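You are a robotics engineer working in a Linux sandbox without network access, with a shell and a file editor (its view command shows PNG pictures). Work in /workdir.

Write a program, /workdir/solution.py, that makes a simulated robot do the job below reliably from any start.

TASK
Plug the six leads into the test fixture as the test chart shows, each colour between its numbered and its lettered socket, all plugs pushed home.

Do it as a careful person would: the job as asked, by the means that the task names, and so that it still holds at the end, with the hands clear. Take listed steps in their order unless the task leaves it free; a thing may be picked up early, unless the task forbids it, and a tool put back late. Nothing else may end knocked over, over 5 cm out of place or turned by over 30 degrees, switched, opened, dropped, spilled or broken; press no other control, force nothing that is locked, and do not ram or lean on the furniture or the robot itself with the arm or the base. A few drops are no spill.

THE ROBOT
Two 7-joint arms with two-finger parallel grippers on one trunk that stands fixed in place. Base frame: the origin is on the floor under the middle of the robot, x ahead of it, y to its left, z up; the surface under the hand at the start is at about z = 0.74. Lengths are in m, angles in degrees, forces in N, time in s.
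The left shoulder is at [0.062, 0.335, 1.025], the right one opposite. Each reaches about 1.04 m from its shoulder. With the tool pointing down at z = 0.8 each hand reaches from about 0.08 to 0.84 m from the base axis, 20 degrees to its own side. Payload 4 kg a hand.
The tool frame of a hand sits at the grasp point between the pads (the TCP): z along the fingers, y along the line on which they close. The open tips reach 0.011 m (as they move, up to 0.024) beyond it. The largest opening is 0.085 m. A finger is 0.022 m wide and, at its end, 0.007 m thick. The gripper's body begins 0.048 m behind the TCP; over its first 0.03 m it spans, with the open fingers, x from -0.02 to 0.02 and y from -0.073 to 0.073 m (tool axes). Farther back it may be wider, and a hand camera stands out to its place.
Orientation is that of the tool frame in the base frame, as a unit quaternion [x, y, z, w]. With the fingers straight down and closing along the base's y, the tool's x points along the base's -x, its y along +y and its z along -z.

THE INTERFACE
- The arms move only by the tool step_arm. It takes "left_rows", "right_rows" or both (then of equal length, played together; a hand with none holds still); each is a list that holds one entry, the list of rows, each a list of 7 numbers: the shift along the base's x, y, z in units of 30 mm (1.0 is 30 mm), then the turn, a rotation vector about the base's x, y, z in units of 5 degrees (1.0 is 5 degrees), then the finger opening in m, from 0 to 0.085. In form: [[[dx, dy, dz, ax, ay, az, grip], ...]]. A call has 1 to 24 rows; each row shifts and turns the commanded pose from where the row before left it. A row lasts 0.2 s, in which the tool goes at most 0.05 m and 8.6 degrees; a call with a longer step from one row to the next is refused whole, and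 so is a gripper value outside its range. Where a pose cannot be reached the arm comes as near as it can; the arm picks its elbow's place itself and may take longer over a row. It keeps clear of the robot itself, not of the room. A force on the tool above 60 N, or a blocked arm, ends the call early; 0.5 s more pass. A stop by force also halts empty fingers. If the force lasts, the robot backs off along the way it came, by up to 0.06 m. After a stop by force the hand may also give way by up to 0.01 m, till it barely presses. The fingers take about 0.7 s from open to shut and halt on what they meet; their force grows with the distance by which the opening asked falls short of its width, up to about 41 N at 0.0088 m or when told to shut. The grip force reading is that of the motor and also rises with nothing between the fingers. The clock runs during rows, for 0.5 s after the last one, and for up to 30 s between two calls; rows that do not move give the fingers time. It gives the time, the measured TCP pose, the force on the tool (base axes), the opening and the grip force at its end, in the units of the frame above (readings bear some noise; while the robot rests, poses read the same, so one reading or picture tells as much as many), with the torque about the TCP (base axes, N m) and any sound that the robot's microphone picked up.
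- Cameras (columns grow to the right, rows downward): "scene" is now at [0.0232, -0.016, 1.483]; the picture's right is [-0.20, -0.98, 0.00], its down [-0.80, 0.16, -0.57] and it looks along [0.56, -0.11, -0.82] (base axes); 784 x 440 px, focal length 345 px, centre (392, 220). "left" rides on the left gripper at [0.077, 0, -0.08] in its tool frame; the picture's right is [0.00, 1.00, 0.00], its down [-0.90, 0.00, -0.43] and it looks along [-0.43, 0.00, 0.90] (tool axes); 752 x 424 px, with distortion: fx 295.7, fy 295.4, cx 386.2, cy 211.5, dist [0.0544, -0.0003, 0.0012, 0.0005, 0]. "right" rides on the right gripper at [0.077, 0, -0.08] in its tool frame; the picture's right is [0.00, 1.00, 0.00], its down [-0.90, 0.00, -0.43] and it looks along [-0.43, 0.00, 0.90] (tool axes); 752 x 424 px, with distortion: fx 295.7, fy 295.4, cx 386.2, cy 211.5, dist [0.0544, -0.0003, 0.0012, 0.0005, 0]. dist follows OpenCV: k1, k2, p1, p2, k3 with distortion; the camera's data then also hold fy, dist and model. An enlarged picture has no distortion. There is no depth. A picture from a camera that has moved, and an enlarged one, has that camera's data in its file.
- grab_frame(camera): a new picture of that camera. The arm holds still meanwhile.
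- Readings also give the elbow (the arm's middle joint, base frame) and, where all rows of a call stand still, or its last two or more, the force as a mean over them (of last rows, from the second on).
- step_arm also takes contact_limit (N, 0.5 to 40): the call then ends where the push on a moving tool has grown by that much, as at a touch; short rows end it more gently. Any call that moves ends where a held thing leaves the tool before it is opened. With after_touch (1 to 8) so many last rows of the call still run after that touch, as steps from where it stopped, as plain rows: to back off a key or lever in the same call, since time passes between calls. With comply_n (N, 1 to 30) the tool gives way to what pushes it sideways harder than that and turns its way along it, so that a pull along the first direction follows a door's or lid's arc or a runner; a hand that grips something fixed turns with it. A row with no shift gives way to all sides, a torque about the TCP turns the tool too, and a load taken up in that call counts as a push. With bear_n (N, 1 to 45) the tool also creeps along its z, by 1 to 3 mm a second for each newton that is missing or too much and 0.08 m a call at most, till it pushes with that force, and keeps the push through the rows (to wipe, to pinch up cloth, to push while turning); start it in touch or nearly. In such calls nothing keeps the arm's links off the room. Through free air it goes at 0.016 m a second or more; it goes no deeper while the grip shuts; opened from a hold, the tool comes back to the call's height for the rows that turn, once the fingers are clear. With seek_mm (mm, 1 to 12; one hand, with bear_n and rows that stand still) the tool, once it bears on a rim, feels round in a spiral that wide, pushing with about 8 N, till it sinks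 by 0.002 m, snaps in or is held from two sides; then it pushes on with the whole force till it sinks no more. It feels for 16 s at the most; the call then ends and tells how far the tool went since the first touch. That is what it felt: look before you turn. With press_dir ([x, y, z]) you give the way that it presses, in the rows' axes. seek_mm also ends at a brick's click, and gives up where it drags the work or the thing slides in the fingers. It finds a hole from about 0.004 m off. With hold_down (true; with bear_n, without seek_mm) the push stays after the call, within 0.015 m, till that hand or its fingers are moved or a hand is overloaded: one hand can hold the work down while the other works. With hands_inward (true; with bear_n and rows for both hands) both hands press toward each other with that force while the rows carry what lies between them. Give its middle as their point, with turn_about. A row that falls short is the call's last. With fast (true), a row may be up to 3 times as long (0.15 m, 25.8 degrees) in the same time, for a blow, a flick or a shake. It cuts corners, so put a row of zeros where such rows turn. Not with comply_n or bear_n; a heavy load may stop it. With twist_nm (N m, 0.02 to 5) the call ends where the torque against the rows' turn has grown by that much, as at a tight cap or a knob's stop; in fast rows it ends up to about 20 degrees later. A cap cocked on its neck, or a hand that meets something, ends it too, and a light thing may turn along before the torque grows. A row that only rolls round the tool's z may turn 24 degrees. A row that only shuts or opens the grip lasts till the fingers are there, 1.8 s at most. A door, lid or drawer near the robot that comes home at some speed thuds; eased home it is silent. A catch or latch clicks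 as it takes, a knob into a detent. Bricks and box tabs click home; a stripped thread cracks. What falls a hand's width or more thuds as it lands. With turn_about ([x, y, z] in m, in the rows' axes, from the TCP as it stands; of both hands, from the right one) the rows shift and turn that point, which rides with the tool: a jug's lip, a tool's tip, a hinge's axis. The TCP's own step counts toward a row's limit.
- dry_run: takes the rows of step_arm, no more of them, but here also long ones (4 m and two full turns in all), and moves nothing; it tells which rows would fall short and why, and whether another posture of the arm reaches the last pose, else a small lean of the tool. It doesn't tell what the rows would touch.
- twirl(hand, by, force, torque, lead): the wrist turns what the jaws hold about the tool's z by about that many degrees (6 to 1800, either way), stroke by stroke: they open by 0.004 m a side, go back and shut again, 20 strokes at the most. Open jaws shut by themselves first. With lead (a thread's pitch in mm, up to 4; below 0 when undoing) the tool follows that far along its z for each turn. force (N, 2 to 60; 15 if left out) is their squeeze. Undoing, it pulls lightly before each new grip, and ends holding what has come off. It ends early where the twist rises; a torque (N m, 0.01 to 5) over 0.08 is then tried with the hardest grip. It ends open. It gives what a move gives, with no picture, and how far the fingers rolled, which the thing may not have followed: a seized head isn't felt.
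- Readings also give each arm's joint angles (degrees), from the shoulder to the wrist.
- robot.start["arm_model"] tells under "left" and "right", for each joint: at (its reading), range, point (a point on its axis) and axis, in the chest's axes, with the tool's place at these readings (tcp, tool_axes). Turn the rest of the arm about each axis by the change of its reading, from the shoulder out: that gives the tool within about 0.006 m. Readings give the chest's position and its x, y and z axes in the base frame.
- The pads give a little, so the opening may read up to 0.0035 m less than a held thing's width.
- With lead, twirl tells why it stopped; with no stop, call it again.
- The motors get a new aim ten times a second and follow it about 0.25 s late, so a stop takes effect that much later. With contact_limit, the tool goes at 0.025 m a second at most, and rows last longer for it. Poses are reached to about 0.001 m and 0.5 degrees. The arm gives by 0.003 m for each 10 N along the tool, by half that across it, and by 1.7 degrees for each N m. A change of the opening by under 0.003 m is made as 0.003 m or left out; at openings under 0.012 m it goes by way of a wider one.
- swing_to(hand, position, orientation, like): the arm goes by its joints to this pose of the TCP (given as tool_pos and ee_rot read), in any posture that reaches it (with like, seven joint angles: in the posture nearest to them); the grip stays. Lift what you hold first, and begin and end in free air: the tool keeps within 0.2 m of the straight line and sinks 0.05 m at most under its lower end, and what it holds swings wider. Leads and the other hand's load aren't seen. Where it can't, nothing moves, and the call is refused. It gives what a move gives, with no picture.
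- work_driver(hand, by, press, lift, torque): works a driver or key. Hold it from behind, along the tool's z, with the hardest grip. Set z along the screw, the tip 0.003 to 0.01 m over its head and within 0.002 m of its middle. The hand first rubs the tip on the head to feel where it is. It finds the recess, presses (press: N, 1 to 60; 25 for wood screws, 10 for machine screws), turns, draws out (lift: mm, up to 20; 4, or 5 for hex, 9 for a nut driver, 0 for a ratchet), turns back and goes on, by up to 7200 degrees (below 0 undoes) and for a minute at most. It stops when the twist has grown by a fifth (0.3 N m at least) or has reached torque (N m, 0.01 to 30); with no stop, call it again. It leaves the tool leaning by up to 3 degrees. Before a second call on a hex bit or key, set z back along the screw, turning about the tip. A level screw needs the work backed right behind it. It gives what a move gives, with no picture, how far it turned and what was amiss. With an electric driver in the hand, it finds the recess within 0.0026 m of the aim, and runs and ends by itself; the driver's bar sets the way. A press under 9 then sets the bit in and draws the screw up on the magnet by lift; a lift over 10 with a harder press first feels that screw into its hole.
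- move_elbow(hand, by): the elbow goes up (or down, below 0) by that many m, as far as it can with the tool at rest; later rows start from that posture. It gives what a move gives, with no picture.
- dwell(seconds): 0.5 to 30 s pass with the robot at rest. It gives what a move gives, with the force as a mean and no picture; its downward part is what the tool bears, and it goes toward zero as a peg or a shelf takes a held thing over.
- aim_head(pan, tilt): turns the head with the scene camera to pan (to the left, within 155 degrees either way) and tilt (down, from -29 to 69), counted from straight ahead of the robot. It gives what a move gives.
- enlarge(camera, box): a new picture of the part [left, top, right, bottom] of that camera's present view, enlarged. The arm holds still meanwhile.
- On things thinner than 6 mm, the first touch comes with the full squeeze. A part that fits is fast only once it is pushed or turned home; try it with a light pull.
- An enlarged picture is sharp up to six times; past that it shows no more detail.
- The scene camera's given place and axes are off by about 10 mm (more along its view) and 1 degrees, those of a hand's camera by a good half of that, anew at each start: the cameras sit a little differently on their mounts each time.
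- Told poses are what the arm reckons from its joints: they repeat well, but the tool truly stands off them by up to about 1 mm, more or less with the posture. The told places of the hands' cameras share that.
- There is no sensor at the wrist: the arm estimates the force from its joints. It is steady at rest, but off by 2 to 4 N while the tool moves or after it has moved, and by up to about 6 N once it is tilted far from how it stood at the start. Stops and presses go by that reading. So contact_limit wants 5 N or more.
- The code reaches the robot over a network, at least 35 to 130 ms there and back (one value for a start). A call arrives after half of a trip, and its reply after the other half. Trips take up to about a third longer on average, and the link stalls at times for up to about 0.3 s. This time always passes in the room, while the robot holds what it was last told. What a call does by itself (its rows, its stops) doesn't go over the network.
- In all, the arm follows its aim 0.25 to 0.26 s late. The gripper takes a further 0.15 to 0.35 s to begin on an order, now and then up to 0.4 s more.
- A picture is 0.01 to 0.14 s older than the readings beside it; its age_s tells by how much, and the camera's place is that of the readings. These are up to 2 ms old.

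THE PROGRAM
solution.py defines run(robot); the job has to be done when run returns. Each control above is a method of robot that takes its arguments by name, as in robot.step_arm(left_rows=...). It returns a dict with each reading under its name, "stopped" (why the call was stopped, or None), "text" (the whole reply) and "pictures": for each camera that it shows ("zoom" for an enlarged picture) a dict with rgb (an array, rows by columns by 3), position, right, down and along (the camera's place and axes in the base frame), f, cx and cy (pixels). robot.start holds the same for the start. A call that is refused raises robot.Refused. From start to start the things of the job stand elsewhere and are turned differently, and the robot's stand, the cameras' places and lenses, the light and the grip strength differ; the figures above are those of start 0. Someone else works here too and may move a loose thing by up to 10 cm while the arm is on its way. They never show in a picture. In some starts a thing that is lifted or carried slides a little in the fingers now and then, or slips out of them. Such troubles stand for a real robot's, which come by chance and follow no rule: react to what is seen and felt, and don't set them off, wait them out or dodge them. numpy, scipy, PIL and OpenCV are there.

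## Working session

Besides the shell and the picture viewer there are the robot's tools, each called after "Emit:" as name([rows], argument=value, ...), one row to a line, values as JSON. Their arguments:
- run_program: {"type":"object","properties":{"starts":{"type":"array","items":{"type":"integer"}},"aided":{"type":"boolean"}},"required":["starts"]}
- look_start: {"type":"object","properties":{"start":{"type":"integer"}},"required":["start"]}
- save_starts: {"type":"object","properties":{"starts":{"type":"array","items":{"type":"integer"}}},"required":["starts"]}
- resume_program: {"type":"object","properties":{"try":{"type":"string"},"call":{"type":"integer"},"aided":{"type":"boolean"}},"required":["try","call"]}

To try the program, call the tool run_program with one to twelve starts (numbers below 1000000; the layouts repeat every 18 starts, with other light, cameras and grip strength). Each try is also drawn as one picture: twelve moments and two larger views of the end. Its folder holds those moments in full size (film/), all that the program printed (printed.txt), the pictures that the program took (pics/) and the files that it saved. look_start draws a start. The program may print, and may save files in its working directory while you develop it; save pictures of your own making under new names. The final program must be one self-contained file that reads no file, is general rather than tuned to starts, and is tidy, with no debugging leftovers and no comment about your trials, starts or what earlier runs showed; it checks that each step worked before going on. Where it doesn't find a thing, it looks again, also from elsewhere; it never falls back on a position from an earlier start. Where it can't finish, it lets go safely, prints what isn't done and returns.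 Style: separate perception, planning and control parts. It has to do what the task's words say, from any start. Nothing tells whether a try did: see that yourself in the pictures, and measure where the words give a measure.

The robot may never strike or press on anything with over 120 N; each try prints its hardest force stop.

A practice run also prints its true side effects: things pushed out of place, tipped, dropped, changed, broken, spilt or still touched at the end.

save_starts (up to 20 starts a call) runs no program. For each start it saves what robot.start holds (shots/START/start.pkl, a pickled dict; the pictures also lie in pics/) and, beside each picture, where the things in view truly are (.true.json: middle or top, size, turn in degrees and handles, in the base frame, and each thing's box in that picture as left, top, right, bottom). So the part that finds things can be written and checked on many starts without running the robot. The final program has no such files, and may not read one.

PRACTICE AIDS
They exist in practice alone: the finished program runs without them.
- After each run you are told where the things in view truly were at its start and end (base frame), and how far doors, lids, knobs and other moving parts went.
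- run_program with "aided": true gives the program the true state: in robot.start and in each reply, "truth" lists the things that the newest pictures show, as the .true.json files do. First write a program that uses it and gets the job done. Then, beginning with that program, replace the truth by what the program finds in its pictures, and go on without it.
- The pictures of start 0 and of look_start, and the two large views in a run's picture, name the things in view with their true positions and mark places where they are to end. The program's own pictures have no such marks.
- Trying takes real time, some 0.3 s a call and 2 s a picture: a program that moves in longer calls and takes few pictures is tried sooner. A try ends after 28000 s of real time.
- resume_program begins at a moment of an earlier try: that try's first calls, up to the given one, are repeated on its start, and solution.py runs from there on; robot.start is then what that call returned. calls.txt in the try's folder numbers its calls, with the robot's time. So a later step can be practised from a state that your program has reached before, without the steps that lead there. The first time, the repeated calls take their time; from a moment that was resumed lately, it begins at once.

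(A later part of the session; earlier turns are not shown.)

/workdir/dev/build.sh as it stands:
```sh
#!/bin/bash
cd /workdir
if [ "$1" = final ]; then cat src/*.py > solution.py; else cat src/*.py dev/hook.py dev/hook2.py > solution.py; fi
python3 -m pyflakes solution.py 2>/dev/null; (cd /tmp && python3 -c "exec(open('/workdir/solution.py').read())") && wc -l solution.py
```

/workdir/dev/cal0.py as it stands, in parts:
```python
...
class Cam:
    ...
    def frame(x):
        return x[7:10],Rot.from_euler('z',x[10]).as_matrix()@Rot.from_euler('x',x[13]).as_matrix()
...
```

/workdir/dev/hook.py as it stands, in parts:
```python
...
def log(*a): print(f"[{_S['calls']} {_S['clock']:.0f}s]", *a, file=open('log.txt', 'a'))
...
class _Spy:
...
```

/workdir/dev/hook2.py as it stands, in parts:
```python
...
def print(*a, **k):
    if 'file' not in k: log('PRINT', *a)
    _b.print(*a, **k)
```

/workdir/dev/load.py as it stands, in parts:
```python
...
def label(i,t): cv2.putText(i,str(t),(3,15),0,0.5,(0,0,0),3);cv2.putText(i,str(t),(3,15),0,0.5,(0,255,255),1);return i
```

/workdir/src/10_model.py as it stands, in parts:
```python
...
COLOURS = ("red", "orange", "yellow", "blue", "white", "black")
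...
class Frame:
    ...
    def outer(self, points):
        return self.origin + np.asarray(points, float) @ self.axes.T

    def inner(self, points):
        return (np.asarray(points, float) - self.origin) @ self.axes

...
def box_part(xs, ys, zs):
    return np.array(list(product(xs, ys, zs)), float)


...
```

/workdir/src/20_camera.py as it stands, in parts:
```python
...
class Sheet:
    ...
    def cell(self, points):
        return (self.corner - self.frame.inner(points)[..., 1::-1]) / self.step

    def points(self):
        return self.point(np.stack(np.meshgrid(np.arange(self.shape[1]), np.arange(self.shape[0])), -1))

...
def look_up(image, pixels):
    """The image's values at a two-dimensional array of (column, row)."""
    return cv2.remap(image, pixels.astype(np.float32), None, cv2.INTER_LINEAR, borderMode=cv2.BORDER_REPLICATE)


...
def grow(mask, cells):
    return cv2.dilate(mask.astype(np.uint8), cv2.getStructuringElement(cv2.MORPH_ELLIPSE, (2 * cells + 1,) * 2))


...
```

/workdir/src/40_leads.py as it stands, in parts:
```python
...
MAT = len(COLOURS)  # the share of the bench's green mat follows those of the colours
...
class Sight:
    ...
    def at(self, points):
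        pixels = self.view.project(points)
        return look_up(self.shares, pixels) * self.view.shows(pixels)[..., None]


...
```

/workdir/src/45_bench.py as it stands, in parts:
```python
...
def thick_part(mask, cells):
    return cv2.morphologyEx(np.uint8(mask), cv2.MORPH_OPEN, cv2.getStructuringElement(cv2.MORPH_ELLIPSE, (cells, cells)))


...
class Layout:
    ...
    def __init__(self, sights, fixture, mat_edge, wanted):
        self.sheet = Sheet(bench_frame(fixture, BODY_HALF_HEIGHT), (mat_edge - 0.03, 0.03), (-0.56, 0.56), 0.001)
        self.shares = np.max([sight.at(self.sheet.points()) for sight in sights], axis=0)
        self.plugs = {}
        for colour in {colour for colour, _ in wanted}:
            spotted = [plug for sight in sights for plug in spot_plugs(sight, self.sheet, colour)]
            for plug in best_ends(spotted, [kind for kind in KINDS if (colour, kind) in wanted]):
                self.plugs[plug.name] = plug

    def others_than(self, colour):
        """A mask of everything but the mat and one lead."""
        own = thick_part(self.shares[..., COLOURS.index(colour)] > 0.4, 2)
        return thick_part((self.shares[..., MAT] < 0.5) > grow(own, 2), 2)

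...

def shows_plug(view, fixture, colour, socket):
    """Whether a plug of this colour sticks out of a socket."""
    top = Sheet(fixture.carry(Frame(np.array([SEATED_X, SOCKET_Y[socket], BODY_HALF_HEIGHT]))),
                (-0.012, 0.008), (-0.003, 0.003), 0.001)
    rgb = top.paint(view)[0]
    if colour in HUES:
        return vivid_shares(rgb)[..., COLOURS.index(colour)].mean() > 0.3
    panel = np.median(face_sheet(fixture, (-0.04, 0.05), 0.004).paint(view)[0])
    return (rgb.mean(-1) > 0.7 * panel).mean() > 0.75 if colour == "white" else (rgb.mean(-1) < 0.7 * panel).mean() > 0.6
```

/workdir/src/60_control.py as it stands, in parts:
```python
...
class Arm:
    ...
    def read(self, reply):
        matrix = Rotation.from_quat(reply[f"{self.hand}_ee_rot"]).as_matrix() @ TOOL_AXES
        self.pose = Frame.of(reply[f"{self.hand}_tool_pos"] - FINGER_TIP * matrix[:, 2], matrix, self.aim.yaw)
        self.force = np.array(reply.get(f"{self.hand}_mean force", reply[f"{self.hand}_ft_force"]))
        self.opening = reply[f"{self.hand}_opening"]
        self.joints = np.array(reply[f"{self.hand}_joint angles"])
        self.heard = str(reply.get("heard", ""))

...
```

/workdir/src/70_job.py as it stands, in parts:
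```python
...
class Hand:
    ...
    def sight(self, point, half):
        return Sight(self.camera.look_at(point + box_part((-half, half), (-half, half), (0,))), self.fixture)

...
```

View /workdir/dev/m1.png

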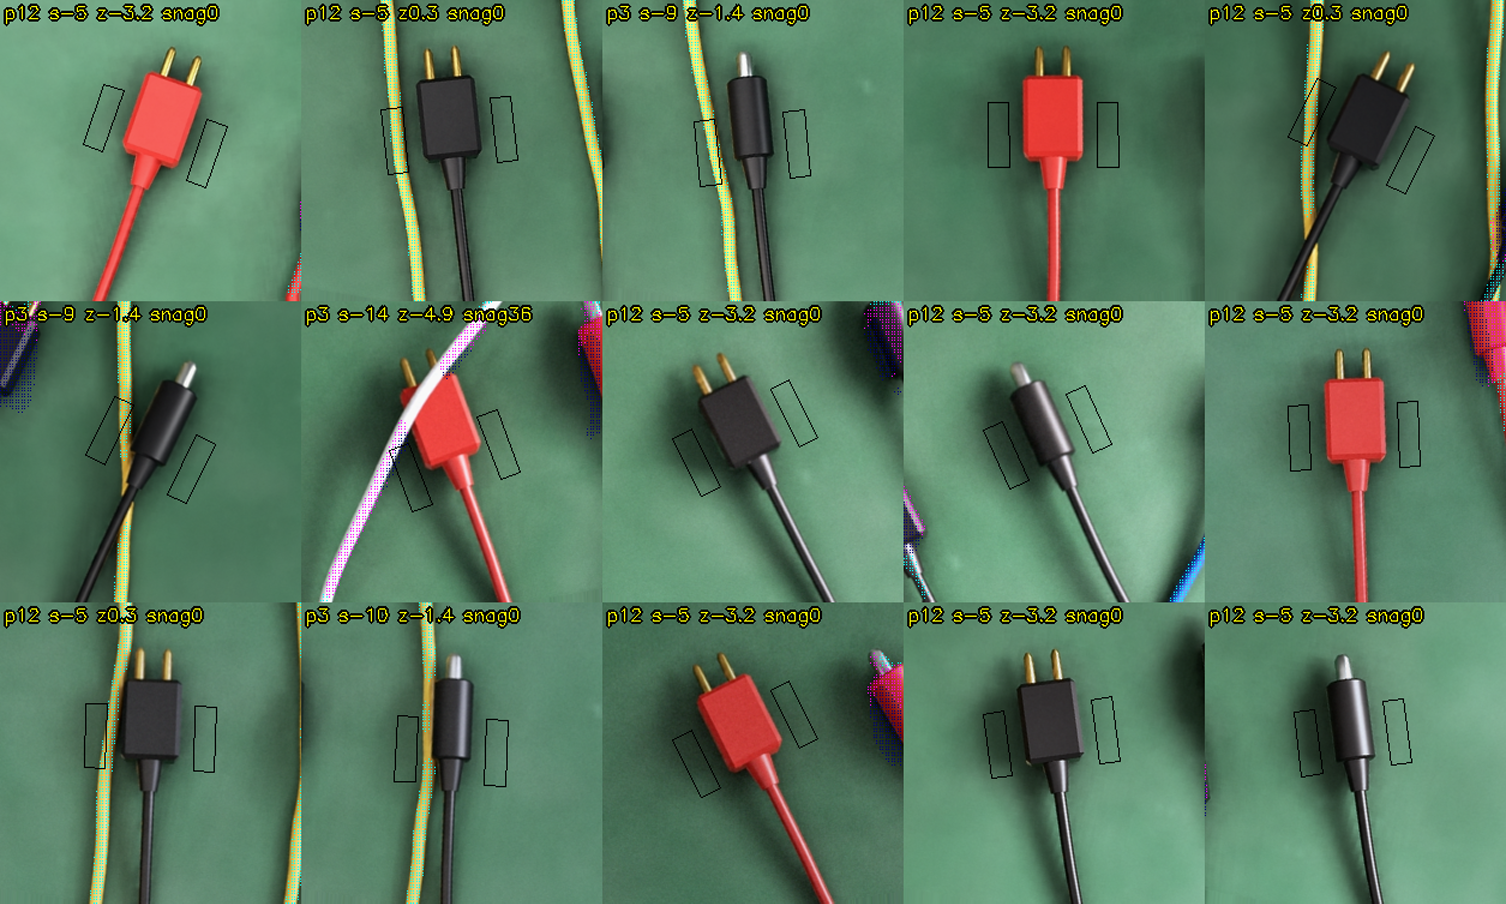

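```bash
cd /workdir && python3 - <<'E'
p='src/45_bench.py';s=open(p).read()
s=s.replace('''        self.shares = np.max([sight.at(self.sheet.points()) for sight in sights], axis=0)
''','''        shares = np.max([sight.at(self.sheet.points()) for sight in sights], axis=0)
        self.taken, self.blank = shares[..., MAT] < 0.6, shares.sum(-1) < 0.3
        self.colours = cv2.GaussianBlur(shares, (0, 0), 1.6)[..., :MAT].argmax(-1)
''')
a=s.index('    def others_than');b=s.index('def shows_plug')
s=s[:a]+'''    def lead(self, colour):
        return self.taken & ~self.blank & (self.colours == COLOURS.index(colour))

    def room_for(self, colour, frames):
        """For each frame, how far from other things a plug of this colour would lie there."""
        others = thick_part(self.taken > grow(self.lead(colour), 2), 2)
        room = np.float32(ndimage.distance_transform_edt(1 - others) * self.sheet.step)
        spine = box_part((-0.014, -0.006, 0.0), (0,), (0,))
        return look_up(room, self.sheet.cell([frame.outer(spine) for frame in frames])).min(-1)

    def times_crossed(self, colour):
        """How often other leads seem to lie over this one."""
        off_mat = self.blank & (self.sheet.frame.inner(self.sheet.points())[..., 0] < -0.1)
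        pieces, _ = ndimage.label(grow(self.lead(colour), 1) | off_mat)
        return max(int((np.bincount(pieces[self.lead(colour)]) > 120).sum()) - 1, 0)


'''+s[b:]
open(p,'w').write(s)
E
dev/build.sh; cd dev; python3 t_clut.py | head -5 | tr -d "',"
```

```text
1493 solution.py
4 -0.362 8.4 [(redt 3.3 1 l) (redb 1.9 1 l!) (blut 1.2 0 l) (blub 2.7 0 rl) (yelt 1.4 1 l) (yelb 2.9 1 rl) (whit 0.3 0 lr) (whib 0.8 0 lr) (orat 0.8 1 lr) (orab 1.2 1 rl) (blat 1.7 0 lr) (blab 1.9 0 rl)] 0.7
11 -0.362 9.0 [(redt 2.6 0 lr) (redb 1.2 0 r) (blut 1.3 0 r) (blub 2.7 0 r) (yelt 2.6 3 rl) (yelb 4.1 3 rl) (whit 0.3 0 lr) (whib 0.7 0 rl) (orat 1.5 2 rl) (orab 1.8 2 r) (blat 2.2 0 rl) (blab 2.7 0 r)] 0.7
13 -0.36 8.3 [(redt 5.0 2 lr) (redb 2.3 2 rl) (blut 2.4 2 rl) (blub 4.0 2 rl) (yelt 2.6 3 lr) (yelb 4.3 3 rl) (whit 2.0 10 lr) (whib 2.4 10 lr) (orat 0.8 0 lr) (orab 2.6 0 rl) (blat 2.9 5 rl) (blab 2.3 5 rl)] 0.6
16 -0.362 8.2 [(redt 3.9 2 l) (redb 2.4 2 l) (blut 1.3 0 l) (blub 2.7 0 rl) (yelt 0.8 0 l) (yelb 0.3 0 lr) (whit 2.9 1 l) (whib 1.3 1 l) (orat 3.5 2 lr) (orab 1.9 2 lr) (blat 3.2 1 lr) (blab 3.2 1 rl)] 0.7
3 -0.36 8.6 [(redt 3.3 1 lr) (redb 1.9 1 lr) (blut 2.1 1 l) (blub 3.6 1 rl) (yelt 1.4 1 l) (yelb 2.1 1 lr) (whit 2.1 5 lr) (whib 2.5 5 lr) (orat 1.6 2 lr) (orab 2.0 2 lr) (blat 2.0 2 lr) (blab 1.6 2 rl)] 0.8
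```

Emit:
run_program(starts=[0,4,13,3], aided=true)

```text
start 0: the program ran to its end; ended at 1239 s after 799 calls; force stops 1, the hardest at 70 N; side effects: none; picture: runs/008_start0/film.png
truly, at the start (base frame, m): red test lead middle [0.412, 0.153, 0.742]; red two-pin plug middle [0.555, 0.213, 0.746], turned -78.0 degrees; red barrel plug middle [0.566, 0.154, 0.746], turned -78.0 degrees; white test lead middle [0.445, 0.043, 0.744]; white two-pin plug middle [0.597, 0.088, 0.746], turned -86.0 degrees; white barrel plug middle [0.597, 0.028, 0.747], turned -84.0 degrees; orange test lead middle [0.504, -0.007, 0.743]; orange two-pin plug middle [0.657, -0.025, 0.746], turned -103.0 degrees; orange barrel plug middle [0.64, -0.082, 0.746], turned -108.0 degrees; yellow test lead middle [0.515, -0.246, 0.743]; yellow two-pin plug middle [0.642, -0.156, 0.746], turned -66.0 degrees; yellow barrel plug middle [0.666, -0.212, 0.746], turned -66.0 degrees; black test lead middle [0.395, -0.239, 0.741]; black two-pin plug middle [0.537, -0.177, 0.746], turned -77.0 degrees; black barrel plug middle [0.55, -0.236, 0.746], turned -77.0 degrees; blue test lead middle [0.515, -0.369, 0.743]
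truly, at the end (base frame, m): red test lead middle [0.593, -0.156, 0.763]; red two-pin plug middle [0.713, 0.019, 0.79], turned -88.0 degrees; red barrel plug middle [0.712, -0.33, 0.79], turned -92.0 degrees; white test lead middle [0.587, -0.087, 0.76]; white two-pin plug middle [0.714, 0.064, 0.79], turned -89.0 degrees; white barrel plug middle [0.712, -0.195, 0.79], turned -89.0 degrees; orange test lead middle [0.568, -0.137, 0.754]; orange two-pin plug middle [0.667, -0.001, 0.746], turned -81.0 degrees; orange barrel plug middle [0.713, -0.285, 0.79], turned -92.0 degrees; yellow test lead middle [0.585, -0.003, 0.762]; yellow two-pin plug middle [0.714, 0.155, 0.79], turned -90.0 degrees; yellow barrel plug middle [0.713, -0.15, 0.79], turned -91.0 degrees; black test lead middle [0.592, -0.197, 0.772]; black two-pin plug middle [0.714, -0.025, 0.79], turned -89.0 degrees; black barrel plug middle [0.711, -0.375, 0.79], turned -91.0 degrees; blue test lead middle [0.62, -0.074, 0.772]
red two-pin plug: it did not snap home
yellow two-pin plug: it did not snap home
blue two-pin plug: it has moved
blue two-pin plug: it did not snap home
Not plugged in: orange two-pin, blue two-pin

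start 4: the program ran to its end; ended at 1606 s after 1009 calls; force stops 0; side effects: none; picture: runs/008_start4/film.png
truly, at the start (base frame, m): red test lead middle [0.411, 0.43, 0.743]; red two-pin plug middle [0.565, 0.408, 0.746], turned -109.0 degrees; red barrel plug middle [0.545, 0.352, 0.746], turned -109.0 degrees; white test lead middle [0.325, 0.243, 0.742]; white two-pin plug middle [0.48, 0.231, 0.746], turned -106.0 degrees; white barrel plug middle [0.463, 0.173, 0.746], turned -106.0 degrees; orange test lead middle [0.395, 0.122, 0.743]; orange two-pin plug middle [0.55, 0.115, 0.746], turned -104.0 degrees; orange barrel plug middle [0.535, 0.057, 0.746], turned -104.0 degrees; yellow test lead middle [0.387, -0.05, 0.743]; yellow two-pin plug middle [0.532, 0.0, 0.746], turned -83.0 degrees; yellow barrel plug middle [0.543, -0.059, 0.746], turned -82.0 degrees; black test lead middle [0.294, -0.074, 0.741]; black two-pin plug middle [0.443, -0.027, 0.746], turned -84.0 degrees; black barrel plug middle [0.448, -0.087, 0.746], turned -84.0 degrees; blue test lead middle [0.318, -0.201, 0.742]
truly, at the end (base frame, m): red test lead middle [0.493, -0.001, 0.763]; red two-pin plug middle [0.614, 0.17, 0.79], turned -90.0 degrees; red barrel plug middle [0.613, -0.18, 0.79], turned -92.0 degrees; white test lead middle [0.479, 0.087, 0.757]; white two-pin plug middle [0.614, 0.215, 0.79], turned -90.0 degrees; white barrel plug middle [0.613, -0.045, 0.789], turned -91.0 degrees; orange test lead middle [0.501, 0.013, 0.761]; orange two-pin plug middle [0.595, 0.138, 0.751], turned -101.0 degrees; orange barrel plug middle [0.613, -0.135, 0.79], turned -91.0 degrees; yellow test lead middle [0.513, 0.106, 0.768];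 yellow two-pin plug middle [0.607, 0.305, 0.789], turned -90.0 degrees; yellow barrel plug middle [0.612, 0.0, 0.791], turned -93.0 degrees; black test lead middle [0.5, -0.025, 0.767]; black two-pin plug middle [0.614, 0.125, 0.79], turned -90.0 degrees; black barrel plug middle [0.613, -0.224, 0.79], turned -92.0 degrees; blue test lead middle [0.491, 0.074, 0.765]
blue two-pin plug: it did not snap home
red two-pin plug: it did not snap home
orange two-pin plug: the fingers came down on something
yellow two-pin plug: it did not snap home
orange two-pin plug: it did not snap home
yellow two-pin plug: it was not seen from close by
yellow two-pin plug: it was not seen from close by
yellow two-pin plug: it was not seen from close by
yellow two-pin plug: it was not seen from close by
yellow two-pin plug: it was not seen from close by
orange two-pin plug: it was not seen from close by
yellow two-pin plug: it was not seen from close by
orange two-pin plug: it was not seen from close by
yellow two-pin plug: it was not seen from close by
orange two-pin plug: it was not seen from close by
yellow two-pin plug: it was not seen from close by
orange two-pin plug: it was not seen from close by
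yellow two-pin plug: it was not seen from close by
orange two-pin plug: it was not seen from close by
yellow two-pin plug: it was not seen from close by
orange two-pin plug: it was not seen from close by
yellow two-pin plug: it was not seen from close by
orange two-pin plug: it was not seen from close by
yellow two-pin plug: it was not seen from close by
orange two-pin plug: it was not seen from close by
yellow two-pin plug: it was not seen from close by
Not plugged in: orange two-pin, yellow two-pin, blue two-pin

start 13: the program ran to its end; ended at 1160 s after 771 calls; force stops 0; side effects: none; picture: runs/008_start13/film.png
truly, at the start (base frame, m): red test lead middle [0.281, 0.149, 0.742]; red two-pin plug middle [0.413, 0.23, 0.746], turned -70.0 degrees; red barrel plug middle [0.433, 0.174, 0.746], turned -70.0 degrees; white test lead middle [0.366, 0.205, 0.746]; white two-pin plug middle [0.517, 0.183, 0.746], turned -108.0 degrees; white barrel plug middle [0.497, 0.126, 0.746], turned -108.0 degrees; orange test lead middle [0.308, 0.031, 0.744]; orange two-pin plug middle [0.441, 0.076, 0.746], turned -94.0 degrees; orange barrel plug middle [0.475, 0.004, 0.747], turned -93.0 degrees; yellow test lead middle [0.364, -0.01, 0.743]; yellow two-pin plug middle [0.514, -0.045, 0.746], turned -116.0 degrees; yellow barrel plug middle [0.489, -0.1, 0.746], turned -111.0 degrees; black test lead middle [0.307, -0.252, 0.744]; black two-pin plug middle [0.427, -0.153, 0.746], turned -63.0 degrees; black barrel plug middle [0.455, -0.205, 0.747], turned -66.0 degrees; blue test lead middle [0.313, -0.234, 0.744]
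truly, at the end (base frame, m): red test lead middle [0.446, -0.045, 0.765]; red two-pin plug middle [0.563, 0.119, 0.79], turned -89.0 degrees; red barrel plug middle [0.563, -0.23, 0.79], turned -92.0 degrees; white test lead middle [0.45, 0.023, 0.777]; white two-pin plug middle [0.563, 0.165, 0.79], turned -89.0 degrees; white barrel plug middle [0.563, -0.095, 0.79], turned -91.0 degrees; orange test lead middle [0.463, -0.052, 0.761]; orange two-pin plug middle [0.564, 0.03, 0.79], turned -91.0 degrees; orange barrel plug middle [0.563, -0.185, 0.79], turned -90.0 degrees; yellow test lead middle [0.471, 0.061, 0.769]; yellow two-pin plug middle [0.563, 0.254, 0.79], turned -87.0 degrees; yellow barrel plug middle [0.562, -0.05, 0.79], turned -89.0 degrees; black test lead middle [0.449, -0.082, 0.763]; black two-pin plug middle [0.564, 0.075, 0.79], turned -90.0 degrees; black barrel plug middle [0.563, -0.275, 0.79], turned -92.0 degrees; blue test lead middle [0.448, 0.022, 0.781]
white two-pin plug: the fingers shut to 0.0 mm
white barrel plug: it was not seen from close by
white barrel plug: it was not seen from close by
white two-pin plug: the fingers shut to 0.0 mm
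white barrel plug: it was not seen from close by
white barrel plug: it was not seen from close by
white two-pin plug: the fingers came down on something
All twelve plugs are home.

start 3: the program ran to its end; ended at 1826 s after 1158 calls; force stops 0; side effects: none; picture: runs/008_start3/film.png
truly, at the start (base frame, m): red test lead middle [0.274, 0.308, 0.744]; red two-pin plug middle [0.407, 0.403, 0.746], turned -63.0 degrees; red barrel plug middle [0.412, 0.347, 0.746], turned -59.0 degrees; white test lead middle [0.341, 0.263, 0.743]; white two-pin plug middle [0.49, 0.301, 0.746], turned -87.0 degrees; white barrel plug middle [0.496, 0.241, 0.746], turned -91.0 degrees; orange test lead middle [0.317, 0.215, 0.744]; orange two-pin plug middle [0.466, 0.176, 0.746], turned -113.0 degrees; orange barrel plug middle [0.445, 0.126, 0.746], turned -119.0 degrees; yellow test lead middle [0.344, 0.009, 0.743]; yellow two-pin plug middle [0.486, 0.073, 0.746], turned -77.0 degrees; yellow barrel plug middle [0.499, 0.014, 0.746], turned -77.0 degrees; black test lead middle [0.328, -0.134, 0.744]; black two-pin plug middle [0.47, -0.073, 0.746], turned -82.0 degrees; black barrel plug middle [0.484, -0.131, 0.746], turned -82.0 degrees; blue test lead middle [0.331, -0.186, 0.744]
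truly, at the end (base frame, m): red test lead middle [0.457, 0.067, 0.771]; red two-pin plug middle [0.564, 0.22, 0.79], turned -90.0 degrees; red barrel plug middle [0.563, -0.13, 0.79], turned -91.0 degrees; white test lead middle [0.451, 0.133, 0.765]; white two-pin plug middle [0.564, 0.264, 0.79], turned 92.0 degrees; white barrel plug middle [0.563, 0.005, 0.79], turned 89.0 degrees; orange test lead middle [0.464, 0.068, 0.765]; orange two-pin plug middle [0.564, 0.13, 0.79], turned 90.0 degrees; orange barrel plug middle [0.563, -0.085, 0.79], turned 88.0 degrees; yellow test lead middle [0.44, 0.189, 0.759]; yellow two-pin plug middle [0.564, 0.354, 0.79], turned -88.0 degrees; yellow barrel plug middle [0.563, 0.05, 0.789], turned -89.0 degrees; black test lead middle [0.449, -0.008, 0.757]; black two-pin plug middle [0.563, 0.174, 0.79], turned -88.0 degrees; black barrel plug middle [0.563, -0.175, 0.79], turned -91.0 degrees; blue test lead middle [0.443, 0.134, 0.763]
red two-pin plug: it was not seen from close by
red two-pin plug: it did not snap home
white two-pin plug: it did not snap home
red two-pin plug: it has moved
red two-pin plug: the fingers came down on something
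orange barrel plug: it did not find the socket
orange barrel plug: it did not find the socket
orange barrel plug: it did not find the socket
orange barrel plug: it did not find the socket
orange barrel plug: it did not find the socket
orange barrel plug: it did not snap home
red two-pin plug: it did not find the socket
All twelve plugs are home.
```

```bash
cd /workdir && grep -vE "layout|__init__" runs/008_start0/log.txt | cut -c1-420 | sed -n 1,62p
```

```text
[0 0s] calibrate mount [ 0.1  1.7  2.4 -6.2 -1.   1. ] (720.6 -117.5 790.5 | -0.1 0.0 0.0) err 0.12 n 1 (0.5s)
[0 0s] calibrate mount [ 5.5 -4.3 10.9  2.7 -2.4  3.8] (723.7 -111.2 790.0 | -0.1 0.0 0.0) err 0.53 n 7 (1.3s)
[0 0s] calibrate mount [-6.   6.2  1.5  0.5 -6.4  1.2] (725.4 -111.5 790.8 | -0.2 0.0 0.0) err 0.80 n 7 (1.1s)
[0 0s] read_chart yellow1 yellowA blue2 blueC white3 whiteB red4 redE black5 blackF orange6 orangeD (0.1s)
[0 0s] calibrate mount [-2.   1.1  4.2 -4.8 -5.8  1. ] (724.6 -111.4 790.4 | -0.1 0.0 0.0) err 0.09 n 1 (1.0s)
[0 0s] ===== left white two-pin (594.0 86.9 746.9 | 7.5 0.0 0.0) q0.93
[0 0s] fit_plug 3 white two-pin (593.8 86.8 745.5 | 3.6 0.1 -1.3) q0.95 moved (0.7 0.9 -0.9 | 3.6 0.1 -1.3) (0.1s)
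[0 0s] grasp (-5.0 -0.0 -3.2 | 0.0 12.0 0.0) open 29 yaw 4 snag 0
[0 0s] fit_plug 1 white two-pin (592.8 86.6 746.5 | 3.5 0.0 0.0) q1.00 moved (-1.0 -0.1 -0.0 | -0.1 0.0 0.0) (0.1s)
[0 0s] took (4.6 -0.0 2.3 | 0.0 -12.1 0.0) 19.3
[0 0s] fit_plug 1 white two-pin (572.9 64.7 829.6 | 0.3 1.2 0.3) q0.72 moved (-0.9 -0.1 0.4 | 0.1 1.2 -0.0) (0.1s)
[0 0s] plug_in -19.3,0.2,0.1/1N -14.9,0.8,-0.4/3N -14.3,-0.4,0.6/0N -7.4,0.4,1.8/10N -7.4,0.4,1.9/12N -7.4,0.4,2.0/18N -7.4,0.4,2.2/24N -7.6,0.4,2.0/29N -7.5,0.4,2.0/30N -7.4,0.4,2.1/32N -7.2,0.3,2.2/32N -7.1,0.4,2.2/33N -7.1,0.3,2.3/34N -7.0,0.5,2.3/34N -2.9,0.5,1.1/27N*snap 1.2,0.1,-0.8/-8N 1.3,0.2,-0.7/0N 1.2,0.1,-0.6/2N
[0 0s] ===== right white barrel (596.9 24.9 746.9 | 15.0 0.0 0.0) q0.91
[0 0s] fit_plug 3 white barrel (598.9 24.5 747.0 | 12.3 -0.6 0.2) q0.93 moved (-0.1 -0.4 -0.2 | -2.7 -0.6 0.2) (0.1s)
[0 0s] grasp (-5.0 0.0 -3.2 | -0.0 12.0 0.0) open 23 yaw 12 snag 0
[0 0s] fit_plug 1 white barrel (598.8 24.4 747.3 | 12.3 -0.0 0.0) q1.00 moved (-0.2 -0.1 0.0 | -0.0 -0.0 0.0) (0.1s)
[0 0s] took (5.9 0.0 2.5 | 0.0 -12.2 0.0) 12.8
[0 0s] fit_plug 1 white barrel (575.6 -197.6 829.3 | 0.6 2.5 -0.3) q0.88 moved (0.1 -0.7 -0.1 | 0.4 2.5 -0.0) (0.1s)
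[0 0s] plug_in -17.9,0.1,0.2/-1N -13.2,0.0,-0.5/0N -12.3,0.0,0.3/-0N -5.7,0.4,2.1/8N -5.7,0.4,2.2/4N -5.7,0.3,2.4/11N -5.8,0.3,2.2/19N -1.5,0.3,0.9/18N*snap -1.4,0.3,0.6/-0N -1.4,0.3,0.6/0N -1.7,0.6,2.4/-1N
[0 0s] ===== right black barrel (547.3 -236.0 746.9 | 15.0 0.0 0.0) q0.77
[0 0s] fit_plug 3 black barrel (549.2 -236.9 747.3 | 12.6 -0.3 0.4) q0.80 moved (-1.2 -0.6 0.1 | -2.4 -0.3 0.4) (0.1s)
[0 0s] grasp (-5.0 -0.0 -3.2 | 0.0 12.0 -0.0) open 23 yaw 13 snag 0
[0 0s] fit_plug 1 black barrel (549.2 -237.1 747.3 | 12.8 0.0 -0.0) q0.83 moved (-0.1 -0.2 -0.0 | 0.2 0.0 -0.0) (0.1s)
[0 0s] took (5.8 -0.0 2.2 | 0.0 -12.0 0.0) 12.8
[0 0s] fit_plug 1 black barrel (576.6 -376.0 827.5 | 0.5 -2.5 -0.1) q0.43 moved (1.1 -0.1 -1.2 | 0.3 -2.4 -0.0) (0.1s)
[0 0s] plug_in -18.3,0.0,-0.6/1N -13.3,0.3,0.7/0N -12.2,-0.5,-0.1/-1N -4.9,1.1,-0.5/7N -4.6,1.1,-0.4/18N -4.1,0.8,-0.3/22N 0.0,1.0,-0.6/19N*snap -0.0,1.0,-0.7/8N -0.0,1.0,-0.7/8N -0.0,1.0,-0.7/-1N
[0 0s] ===== right black two-pin (533.4 -177.9 746.9 | 22.5 0.0 0.0) q0.79
[0 0s] fit_plug 3 black two-pin (536.3 -177.8 747.3 | 20.8 -0.4 1.3) q0.62 moved (-0.4 -0.8 0.1 | -1.7 -0.4 1.3) (0.1s)
[0 0s] grasp (-5.0 0.0 -3.2 | 0.0 12.0 -0.0) open 24 yaw 21 snag 0
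[0 0s] fit_plug 1 black two-pin (536.0 -178.0 747.3 | 20.7 -0.0 0.0) q0.72 moved (-0.3 -0.1 -0.0 | -0.1 -0.0 0.0) (0.0s)
[0 0s] took (5.7 -0.0 1.8 | 0.0 -11.9 0.0) 18.7
[0 0s] fit_plug 1 black two-pin (574.5 -26.4 830.0 | -0.4 -5.3 -0.3) q0.39 moved (-1.5 -0.3 1.1 | -0.0 -5.3 0.0) (0.1s)
[0 0s] plug_in -20.3,0.7,0.6/-2N -14.9,-0.3,0.0/-1N -14.5,0.1,0.3/-1N -10.2,-0.0,0.3/8N -10.2,-0.1,0.3/9N -9.5,0.3,0.7/14N -8.9,0.3,0.7/19N -8.2,0.1,0.9/25N -4.0,0.4,1.0/25N*snap -4.0,0.4,0.7/5N -4.0,0.4,0.7/5N -4.0,0.4,0.7/0N
[0 0s] ===== right red barrel (563.2 153.0 746.9 | 15.0 0.0 0.0) q0.90
[0 0s] fit_plug 3 red barrel (566.3 153.0 746.3 | 11.6 0.1 -0.5) q0.90 moved (0.8 -1.3 -1.0 | -3.4 0.1 -0.5) (0.1s)
[0 0s] grasp (-5.0 -0.0 -3.2 | 0.0 12.0 0.0) open 23 yaw 12 snag 0
[0 0s] fit_plug 1 red barrel (565.5 152.7 747.3 | 11.6 -0.0 0.0) q0.99 moved (-0.8 -0.2 0.0 | 0.0 -0.0 0.0) (0.1s)
[0 0s] took (5.9 -0.0 2.2 | 0.0 -12.2 0.0) 12.8
[0 0s] fit_plug 1 red barrel (574.2 -332.5 828.4 | 0.2 6.8 -0.0) q0.83 moved (0.2 -0.5 -0.4 | -0.1 7.0 0.0) (0.1s)
[0 0s] plug_in -19.1,-0.5,0.4/-1N -12.7,-0.6,-0.4/0N -12.7,0.5,0.5/-0N -3.5,0.2,-0.6/8N -2.2,0.2,-0.7/12N*snap -2.0,0.2,-0.8/8N -2.1,0.2,-0.8/8N -2.0,0.3,-0.8/1N
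[0 0s] ===== left red two-pin (483.0 77.2 746.9 | 82.5 0.0 0.0) q0.94
[0 0s] fit_plug 3 red two-pin (482.7 77.6 745.6 | 84.8 -1.0 -0.3) q0.96 moved (-0.6 0.2 -0.9 | 2.3 -1.0 -0.3) (0.1s)
[0 0s] grasp (-5.0 0.0 -3.2 | 0.0 12.0 0.0) open 29 yaw 85 snag 0
[0 0s] fit_plug 1 red two-pin (482.9 76.4 746.5 | 85.0 0.0 -0.0) q1.00 moved (-1.2 -0.3 -0.0 | 0.3 0.0 -0.0) (0.1s)
[0 0s] took (6.4 0.0 2.6 | 0.0 -11.8 0.0) 18.7
[0 0s] fit_plug 1 red two-pin (572.7 19.0 827.6 | 0.2 1.0 -0.1) q0.90 moved (-2.2 0.2 -1.2 | 0.1 1.2 -0.0) (0.1s)
[0 0s] push_from_behind False
[0 0s] plug_in -20.1,-0.0,-0.3/-0N -15.2,-0.6,0.0/2N -14.6,0.3,0.1/-0N -8.4,0.6,1.5/9N -8.4,0.7,1.7/13N -8.5,0.7,1.7/20N -8.4,0.7,1.8/26N -8.6,0.7,2.1/31N -8.6,0.6,2.2/32N -8.5,0.7,2.2/32N -8.5,0.5,2.2/33N -8.3,0.6,2.3/33N -8.4,0.7,2.4/34N -8.3,0.8,2.4/35N -8.2,0.9,2.5/6N -8.2,0.9,2.4/6N -8.2,0.9,2.4/6N -8.2,0.8,2.3/1N -30.9,1.4,-0.5/-2N -30.6,1.5,-1.0/-1N -30.7,1.0,-1.1/5N -30.8,-0.1,-2.3/10N -30.6,-0.6,-3.2/16N -29
[0 0s] resting_pose (591.3 58.7 744.3 | -0.3 10.6 -0.0)
[0 0s] PRINT red two-pin plug: it did not snap home
[0 0s] ===== right red two-pin (615.0 68.9 746.9 | 45.0 0.0 0.0) q0.94
[0 0s] fit_plug 3 red two-pin (615.9 69.0 747.6 | 42.2 -3.9 0.2) q0.96 moved (0.1 0.1 0.3 | -2.8 -3.9 0.2) (0.1s)
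[0 0s] grasp (-5.0 0.0 -3.2 | 0.0 12.0 -0.0) open 29 yaw 42 snag 0
[0 0s] fit_plug 1 red two-pin (615.3 68.7 748.1 | 42.1 -3.8 -0.0) q0.96 moved (-0.7 0.1 -0.0 | -0.1 -0.0 0.0) (0.0s)
[0 0s] took (5.9 -0.0 1.7 | 0.0 -11.8 0.0) 18.7
[0 0s] fit_plug 1 red two-pin (574.2 17.8 830.3 | 0.2 -1.7 -0.0) q0.89 moved (-1.6 -0.6 1.0 | -0.1 -2.0 -0.0) (0.1s)
[0 0s] plug_in -20.6,-0.3,1.2/-2N -15.2,0.5,-0.7/-0N -14.3,0.1,-0.3/1N -9.3,-0.1,0.8/7N -9.1,0.0,1.0/17N -8.6,-0.0,0.8/20N -4.4,0.3,1.2/19N*snap -4.3,0.4,1.1/8N -4.3,0.3,1.1/8N -4.3,0.4,1.1/0N
[0 0s] ===== right blue barrel (650.8 -435.2 746.9 | -15.0 0.0 0.0) q0.92
[0 0s] fit_plug 3 blue barrel (653.8 -435.5 746.8 | -14.4 -0.3 0.2) q0.63 moved (1.0 -0.1 -0.5 | 0.6 -0.3 0.2) (0.1s)
[0 0s] grasp (-5.0 -0.0 -3.2 | -0.0 12.0 -0.0) open 23 yaw -14 snag 0
[0 0s] fit_plug 1 blue barrel (653.2 -436.3 747.3 | -14.4 -0.0 0.0) q0.80 moved (-0.4 -0.9 0.0 | 0.0 -0.0 0.0) (0.1s)
[0 0s] took (5.4 0.0 1.9 | 0.0 -12.0 0.0) 12.8
```

View /workdir/runs/008_start3/film.png

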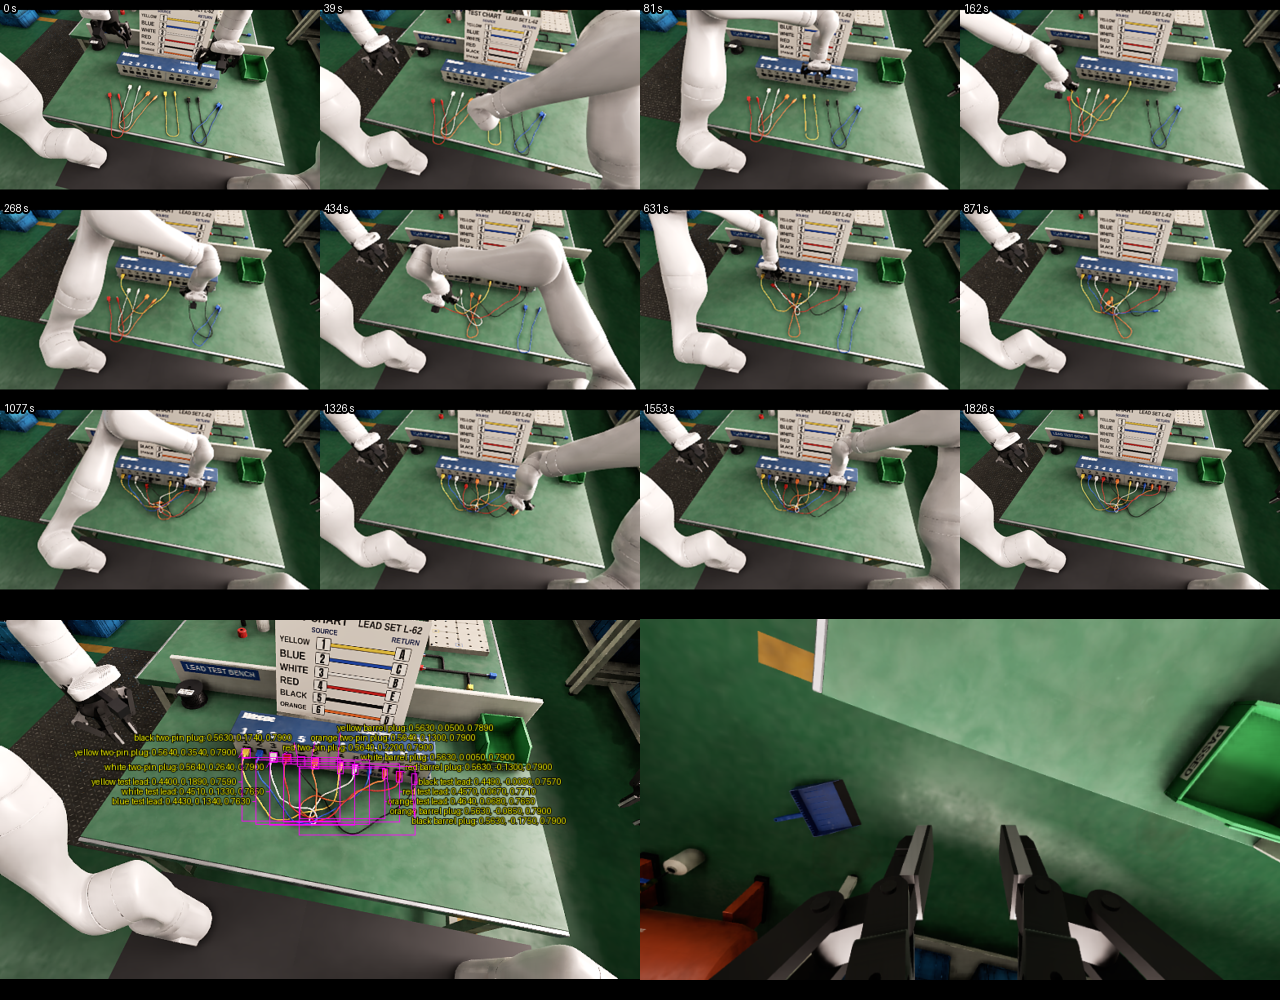

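```bash
cd /workdir && cat >> dev/hook2.py <<'E'
_run = run
def run(robot):
    t = _time.time()
    try: _run(_Spy(robot))
    except Exception:
        log(_tb.format_exc()); raise
    log('real', round(_time.time() - t))
E
cat > dev/ins.py <<'E'
import sys,re,glob
for f in sorted(glob.glob(f'/workdir/runs/{sys.argv[1]}*/log.txt')):
    print(f.split('/')[-2]);fit=''
    for l in open(f):
        l=l.split('] ',1)[-1].strip()
        if l.startswith('====='):w=l.split();who=w[1][0]+' '+w[2][:3]+w[3][0]
        if l.startswith('fit_plug 1'):m=re.search(r'moved \((.*?)\)',l).group(1).split();fit=f"{m[0]},{m[1]},{m[2]},p{m[5]}"
        if l.startswith('took'):op=l.split()[-1]
        if l.startswith('plug_in'):
            t=l.split()[1:];k=[i for i,x in enumerate(t) if 'snap' in x]
            F=max(int(re.search(r'/(-?\d+)N',x).group(1)) for x in t)
            print(' ',who,op,fit,'|',*t[2:4],'|',(f"{t[k[0]-1]} -> {t[-2]} n{k[0]}" if k else f'FAIL max {F}'))
E
python3 dev/ins.py 008
```

```text
008_start0
  l whit 19.3 -0.9,-0.1,0.4,p1.2 | -14.3,-0.4,0.6/0N -7.4,0.4,1.8/10N | -7.0,0.5,2.3/34N -> 1.3,0.2,-0.7/0N n14
  r whib 12.8 0.1,-0.7,-0.1,p2.5 | -12.3,0.0,0.3/-0N -5.7,0.4,2.1/8N | -5.8,0.3,2.2/19N -> -1.4,0.3,0.6/0N n7
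  r blab 12.8 1.1,-0.1,-1.2,p-2.4 | -12.2,-0.5,-0.1/-1N -4.9,1.1,-0.5/7N | -4.1,0.8,-0.3/22N -> -0.0,1.0,-0.7/8N n6
  r blat 18.7 -1.5,-0.3,1.1,p-5.3 | -14.5,0.1,0.3/-1N -10.2,-0.0,0.3/8N | -8.2,0.1,0.9/25N -> -4.0,0.4,0.7/5N n8
  r redb 12.8 0.2,-0.5,-0.4,p7.0 | -12.7,0.5,0.5/-0N -3.5,0.2,-0.6/8N | -3.5,0.2,-0.6/8N -> -2.1,0.2,-0.8/8N n4
  l redt 18.7 -2.2,0.2,-1.2,p1.2 | -14.6,0.3,0.1/-0N -8.4,0.6,1.5/9N | FAIL max 36
  r redt 18.7 -1.6,-0.6,1.0,p-2.0 | -14.3,0.1,-0.3/1N -9.3,-0.1,0.8/7N | -8.6,-0.0,0.8/20N -> -4.3,0.3,1.1/8N n6
  r blub 12.8 -0.7,-0.1,-0.9,p4.2 | -12.5,-0.4,-0.1/2N -7.1,1.0,0.1/8N | -6.9,1.1,-0.1/16N -> -2.9,0.8,-0.4/12N n5
  r orab 12.8 -0.7,-1.7,-0.1,p4.2 | -12.2,-0.6,0.1/-0N -6.3,-0.5,2.1/8N | -6.3,-0.5,2.2/19N -> -2.6,-0.5,1.7/13N n5
  r yelt 18.7 1.1,0.0,-0.9,p3.2 | -14.1,-0.4,0.1/1N -7.3,0.8,0.7/8N | FAIL max 37
  r yelt 18.7 1.3,0.1,-1.2,p-0.5 | -14.3,-0.3,0.6/0N -7.2,1.0,1.3/8N | -6.5,1.3,1.4/35N -> 3.9,1.1,-2.7/-2N n13
  r yelb 13.1 -0.7,-0.2,-0.7,p1.0 | -12.0,0.9,0.0/2N -6.4,0.9,0.4/8N | -6.3,1.0,0.6/15N -> -2.3,0.7,0.2/10N n5
  r blut 18.7 -0.8,-0.6,1.0,p2.9 | -9.9,0.3,3.1/9N -9.8,0.4,3.3/8N | FAIL max 33
008_start13
  l orat 18.8 -0.4,-0.2,0.4,p1.8 | -14.7,-0.3,-0.3/-0N -8.6,0.4,1.7/7N | -7.0,0.2,1.3/29N -> -2.4,0.2,0.4/8N n8
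  r orab 12.9 -0.4,-0.2,0.2,p2.7 | -12.5,0.1,0.4/-0N -3.1,0.1,0.9/8N*snap | -12.5,0.1,0.4/-0N -> -3.1,0.1,0.9/8N*snap n3
  r blab 12.9 1.5,-0.3,2.9,p3.9 | -11.8,-0.2,0.6/-1N -4.9,-0.4,4.2/8N | -3.9,-0.3,4.1/16N -> -0.2,-0.3,3.1/-1N n7
  l blat 18.8 0.6,0.4,-0.7,p1.0 | -5.8,1.0,0.7/7N -5.8,0.9,0.8/7N | -5.8,0.9,0.9/17N -> -1.2,0.9,-0.2/-1N n6
  r blut 18.8 -0.2,0.5,-1.2,p-3.2 | -14.5,0.8,0.1/-1N -7.8,1.2,-1.7/7N | -5.6,1.5,-1.6/32N -> -1.5,1.1,-2.3/-3N n11
  r blub 13.2 -0.9,-0.2,-0.5,p0.8 | -13.0,-0.3,-0.3/-1N -7.3,-0.5,1.8/7N | -6.5,-0.3,1.9/20N -> -2.5,-0.2,0.8/-1N n8
  r redb 12.9 -0.6,0.3,0.6,p0.6 | -12.0,0.4,0.3/-0N -7.1,0.4,-0.7/7N | -6.6,0.1,-0.4/18N -> -2.2,0.2,-0.5/7N n6
  l redt 18.8 -1.0,-0.2,1.7,p-0.6 | -14.5,-0.3,0.1/-1N -8.6,-0.1,1.1/8N | -8.4,-0.1,1.4/14N -> -4.3,0.2,1.4/2N n6
  l yelt 18.8 0.8,-0.3,-1.1,p1.3 | -14.2,0.2,1.1/-0N -6.3,0.3,0.3/8N | -6.3,0.3,0.7/19N -> -1.7,0.1,-0.4/1N n7
  l yelb 13.2 -1.0,-0.2,0.9,p-1.2 | -12.2,0.4,0.1/-0N -7.2,2.6,2.1/7N | -4.2,2.1,0.7/25N -> -2.2,2.1,-1.3/-4N n10
  l whib 13.2 -0.2,0.0,0.4,p0.4 | -12.6,0.3,-0.2/-0N -3.4,0.4,-0.2/7N | -3.4,0.4,0.0/10N -> -1.4,0.5,-0.2/-1N n6
  l whit 19.3 0.6,-0.4,1.5,p0.3 | -14.5,-0.4,-0.2/-1N -6.3,-0.5,0.5/7N | -6.3,-0.4,0.9/11N -> -3.5,-0.4,0.6/-1N n6
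008_start3
  l yelb 13.3 -1.8,1.5,0.0,p-0.9 | -12.5,0.6,0.4/3N -6.8,0.4,1.1/10N | -6.8,0.4,1.3/13N -> -3.8,0.4,0.7/9N n5
  l yelt 18.9 0.4,1.3,0.0,p0.0 | -14.4,0.1,0.2/3N -7.5,-0.0,0.7/11N | -7.0,-0.2,1.2/20N -> -3.2,-0.0,0.6/3N n7
  r blab 12.9 -0.3,-1.5,-0.2,p1.1 | -12.5,0.1,0.0/1N -7.3,-0.3,0.8/9N | -6.0,-0.5,1.1/22N -> -2.0,-0.3,0.5/-2N n8
  l blat 18.9 -1.7,1.4,0.9,p-5.0 | -14.2,0.3,-0.2/2N -8.6,0.1,-0.1/10N | -8.3,0.1,0.3/21N -> -4.1,0.1,0.1/2N n7
  l redb 12.9 -1.7,0.8,0.2,p1.1 | -13.0,-0.4,0.8/3N -6.5,-0.6,0.6/9N | -6.5,-0.8,0.8/17N -> -2.9,-0.9,0.6/10N n5
  r redt 18.9 -1.1,-0.9,1.4,p1.5 | -14.5,-0.9,0.4/1N -8.6,-0.1,3.0/8N | FAIL max 38
  l whib 12.9 -1.4,1.1,-1.3,p-1.0 | -12.6,0.6,-0.1/3N -5.8,-0.3,0.3/10N | -5.6,-0.3,0.5/20N -> -2.0,-0.4,-0.3/10N n6
  l whit 18.9 -0.7,1.6,-1.6,p0.8 | -14.3,0.8,-0.6/2N -6.2,0.5,0.6/10N | FAIL max 37
  r whit 19.2 0.1,-1.0,0.1,p0.7 | -14.3,-0.3,0.7/1N -7.4,0.8,0.5/9N | -6.9,0.9,1.2/36N -> -1.5,0.6,-0.9/-1N n12
  l blut 19.2 -0.8,1.3,1.7,p-0.3 | -14.7,-0.2,0.5/5N -10.0,-0.1,1.5/11N | -8.8,-0.1,1.8/21N -> -4.7,0.2,1.5/3N n7
  r blub 12.9 -2.6,-0.8,0.7,p-0.6 | -12.8,-0.2,0.1/1N -7.3,0.1,0.1/8N | -4.9,0.2,0.3/13N -> -2.6,0.2,0.3/9N n6
  l orab 12.9 -1.9,1.4,2.5,p-2.2 | -13.4,0.1,0.9/7N -10.4,2.1,2.5/11N | FAIL max 11
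  r orat 18.9 -0.6,-0.7,-1.4,p0.3 | -14.2,-0.6,0.4/1N -6.9,-0.2,1.6/8N | -6.7,-0.0,1.6/20N -> -1.7,0.5,-0.3/-1N n8
  r orab 13.3 -2.5,-0.9,1.1,p-0.5 | -12.7,-0.1,0.7/3N -9.3,0.1,1.0/8N | FAIL max 8
  l orab 13.3 -2.6,1.7,2.3,p-2.2 | -12.8,0.4,0.6/6N -9.8,0.9,1.4/10N | FAIL max 10
  r orab 13.3 -2.0,-2.0,1.7,p-0.5 | -9.1,-1.2,1.0/8N | FAIL max 8
  l orab 12.9 -1.9,1.5,1.3,p-3.3 | -12.5,0.9,0.1/6N -9.3,1.6,-0.4/10N | FAIL max 10
  r orab 13.3 -1.3,-1.4,1.7,p-0.3 | -12.6,0.3,-0.2/1N -8.3,-0.7,0.2/9N | FAIL max 45
  r orab 12.9 -1.6,-0.9,0.9,p0.3 | -7.5,-0.1,1.6/9N -7.6,-0.1,1.9/12N | -6.6,-0.2,2.2/27N -> -2.8,-0.2,1.7/5N n7
  r redt 19.2 -2.8,-0.5,1.9,p1.2 | -15.4,0.3,0.3/5N -10.3,0.7,2.8/8N | FAIL max 8
  l redt 18.9 -1.4,1.5,-0.1,p-0.3 | -14.6,-0.4,0.0/1N -8.4,-0.0,0.4/10N | -7.8,0.2,0.6/21N -> -3.4,0.3,0.1/3N n7
008_start4
  l whit 18.9 -1.3,-1.8,-0.2,p1.1 | -14.3,-0.1,-0.1/-1N -6.2,0.0,0.7/7N | -4.1,0.1,0.9/8N -> -2.3,-0.2,0.4/-0N n6
  l whib 13.3 -1.1,-1.5,0.4,p0.6 | -12.7,0.1,0.6/-1N -3.5,0.2,1.2/7N*snap | -12.7,0.1,0.6/-1N -> -3.5,0.2,1.2/7N*snap n3
  l blut 19.2 -0.0,-1.8,-0.0,p1.0 | -14.7,0.0,-0.2/-1N -7.4,0.4,2.7/8N | FAIL max 37
  r blub 13.3 -1.3,-0.5,1.0,p-1.5 | -12.7,-0.5,0.1/-0N -6.1,-0.1,0.2/7N | -5.6,0.1,0.5/18N -> -1.3,0.3,0.2/8N n6
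  l blat 18.9 -1.0,-1.8,-0.5,p-3.0 | -14.6,-0.2,-0.1/1N -6.6,0.2,0.1/8N | -6.5,0.1,0.2/15N -> -2.2,-0.1,-0.0/9N n5
  r blab 12.9 0.3,-0.6,0.3,p0.0 | -12.5,-0.9,0.7/1N -4.9,-0.5,2.2/7N | 0.1,-0.8,2.9/34N -> 3.1,-0.3,1.9/6N n10
  l redb 12.9 -1.8,-1.7,0.6,p1.2 | -12.3,-0.0,1.1/2N -5.3,0.1,1.6/6N | -5.3,0.2,1.8/4N -> -3.8,0.1,1.5/1N n5
  r redt 18.9 -0.1,-0.5,-1.2,p0.1 | -14.1,-0.2,0.5/-2N -7.5,0.1,0.4/6N | FAIL max 37
  l redt 18.9 -0.5,-1.7,-0.4,p0.5 | -8.6,0.1,3.0/8N -8.7,-0.1,3.1/16N | -7.8,0.2,2.3/35N -> 2.0,-0.2,-1.5/5N n12
  r orab 12.9 -1.4,-0.6,1.1,p-0.4 | -12.8,-0.0,-0.3/-2N -7.7,-0.8,1.4/7N | -7.4,-0.9,1.7/18N -> -2.8,-0.7,1.3/6N n6
  l yelt 19.2 -0.8,-1.7,-0.1,p1.8 | -7.2,0.7,2.5/8N -7.2,0.7,2.7/7N | FAIL max 34
  r orat 19.6 0.0,-0.2,0.5,p2.1 | -14.3,-0.3,0.1/-1N -8.7,0.7,3.3/8N | FAIL max 40
  r yelb 12.9 -1.0,-0.4,0.7,p-0.8 | -3.4,-0.1,1.0/6N*snap -3.4,-0.1,1.0/-1N | -12.2,0.2,0.0/-1N -> -3.4,-0.1,1.0/6N*snap n2
```

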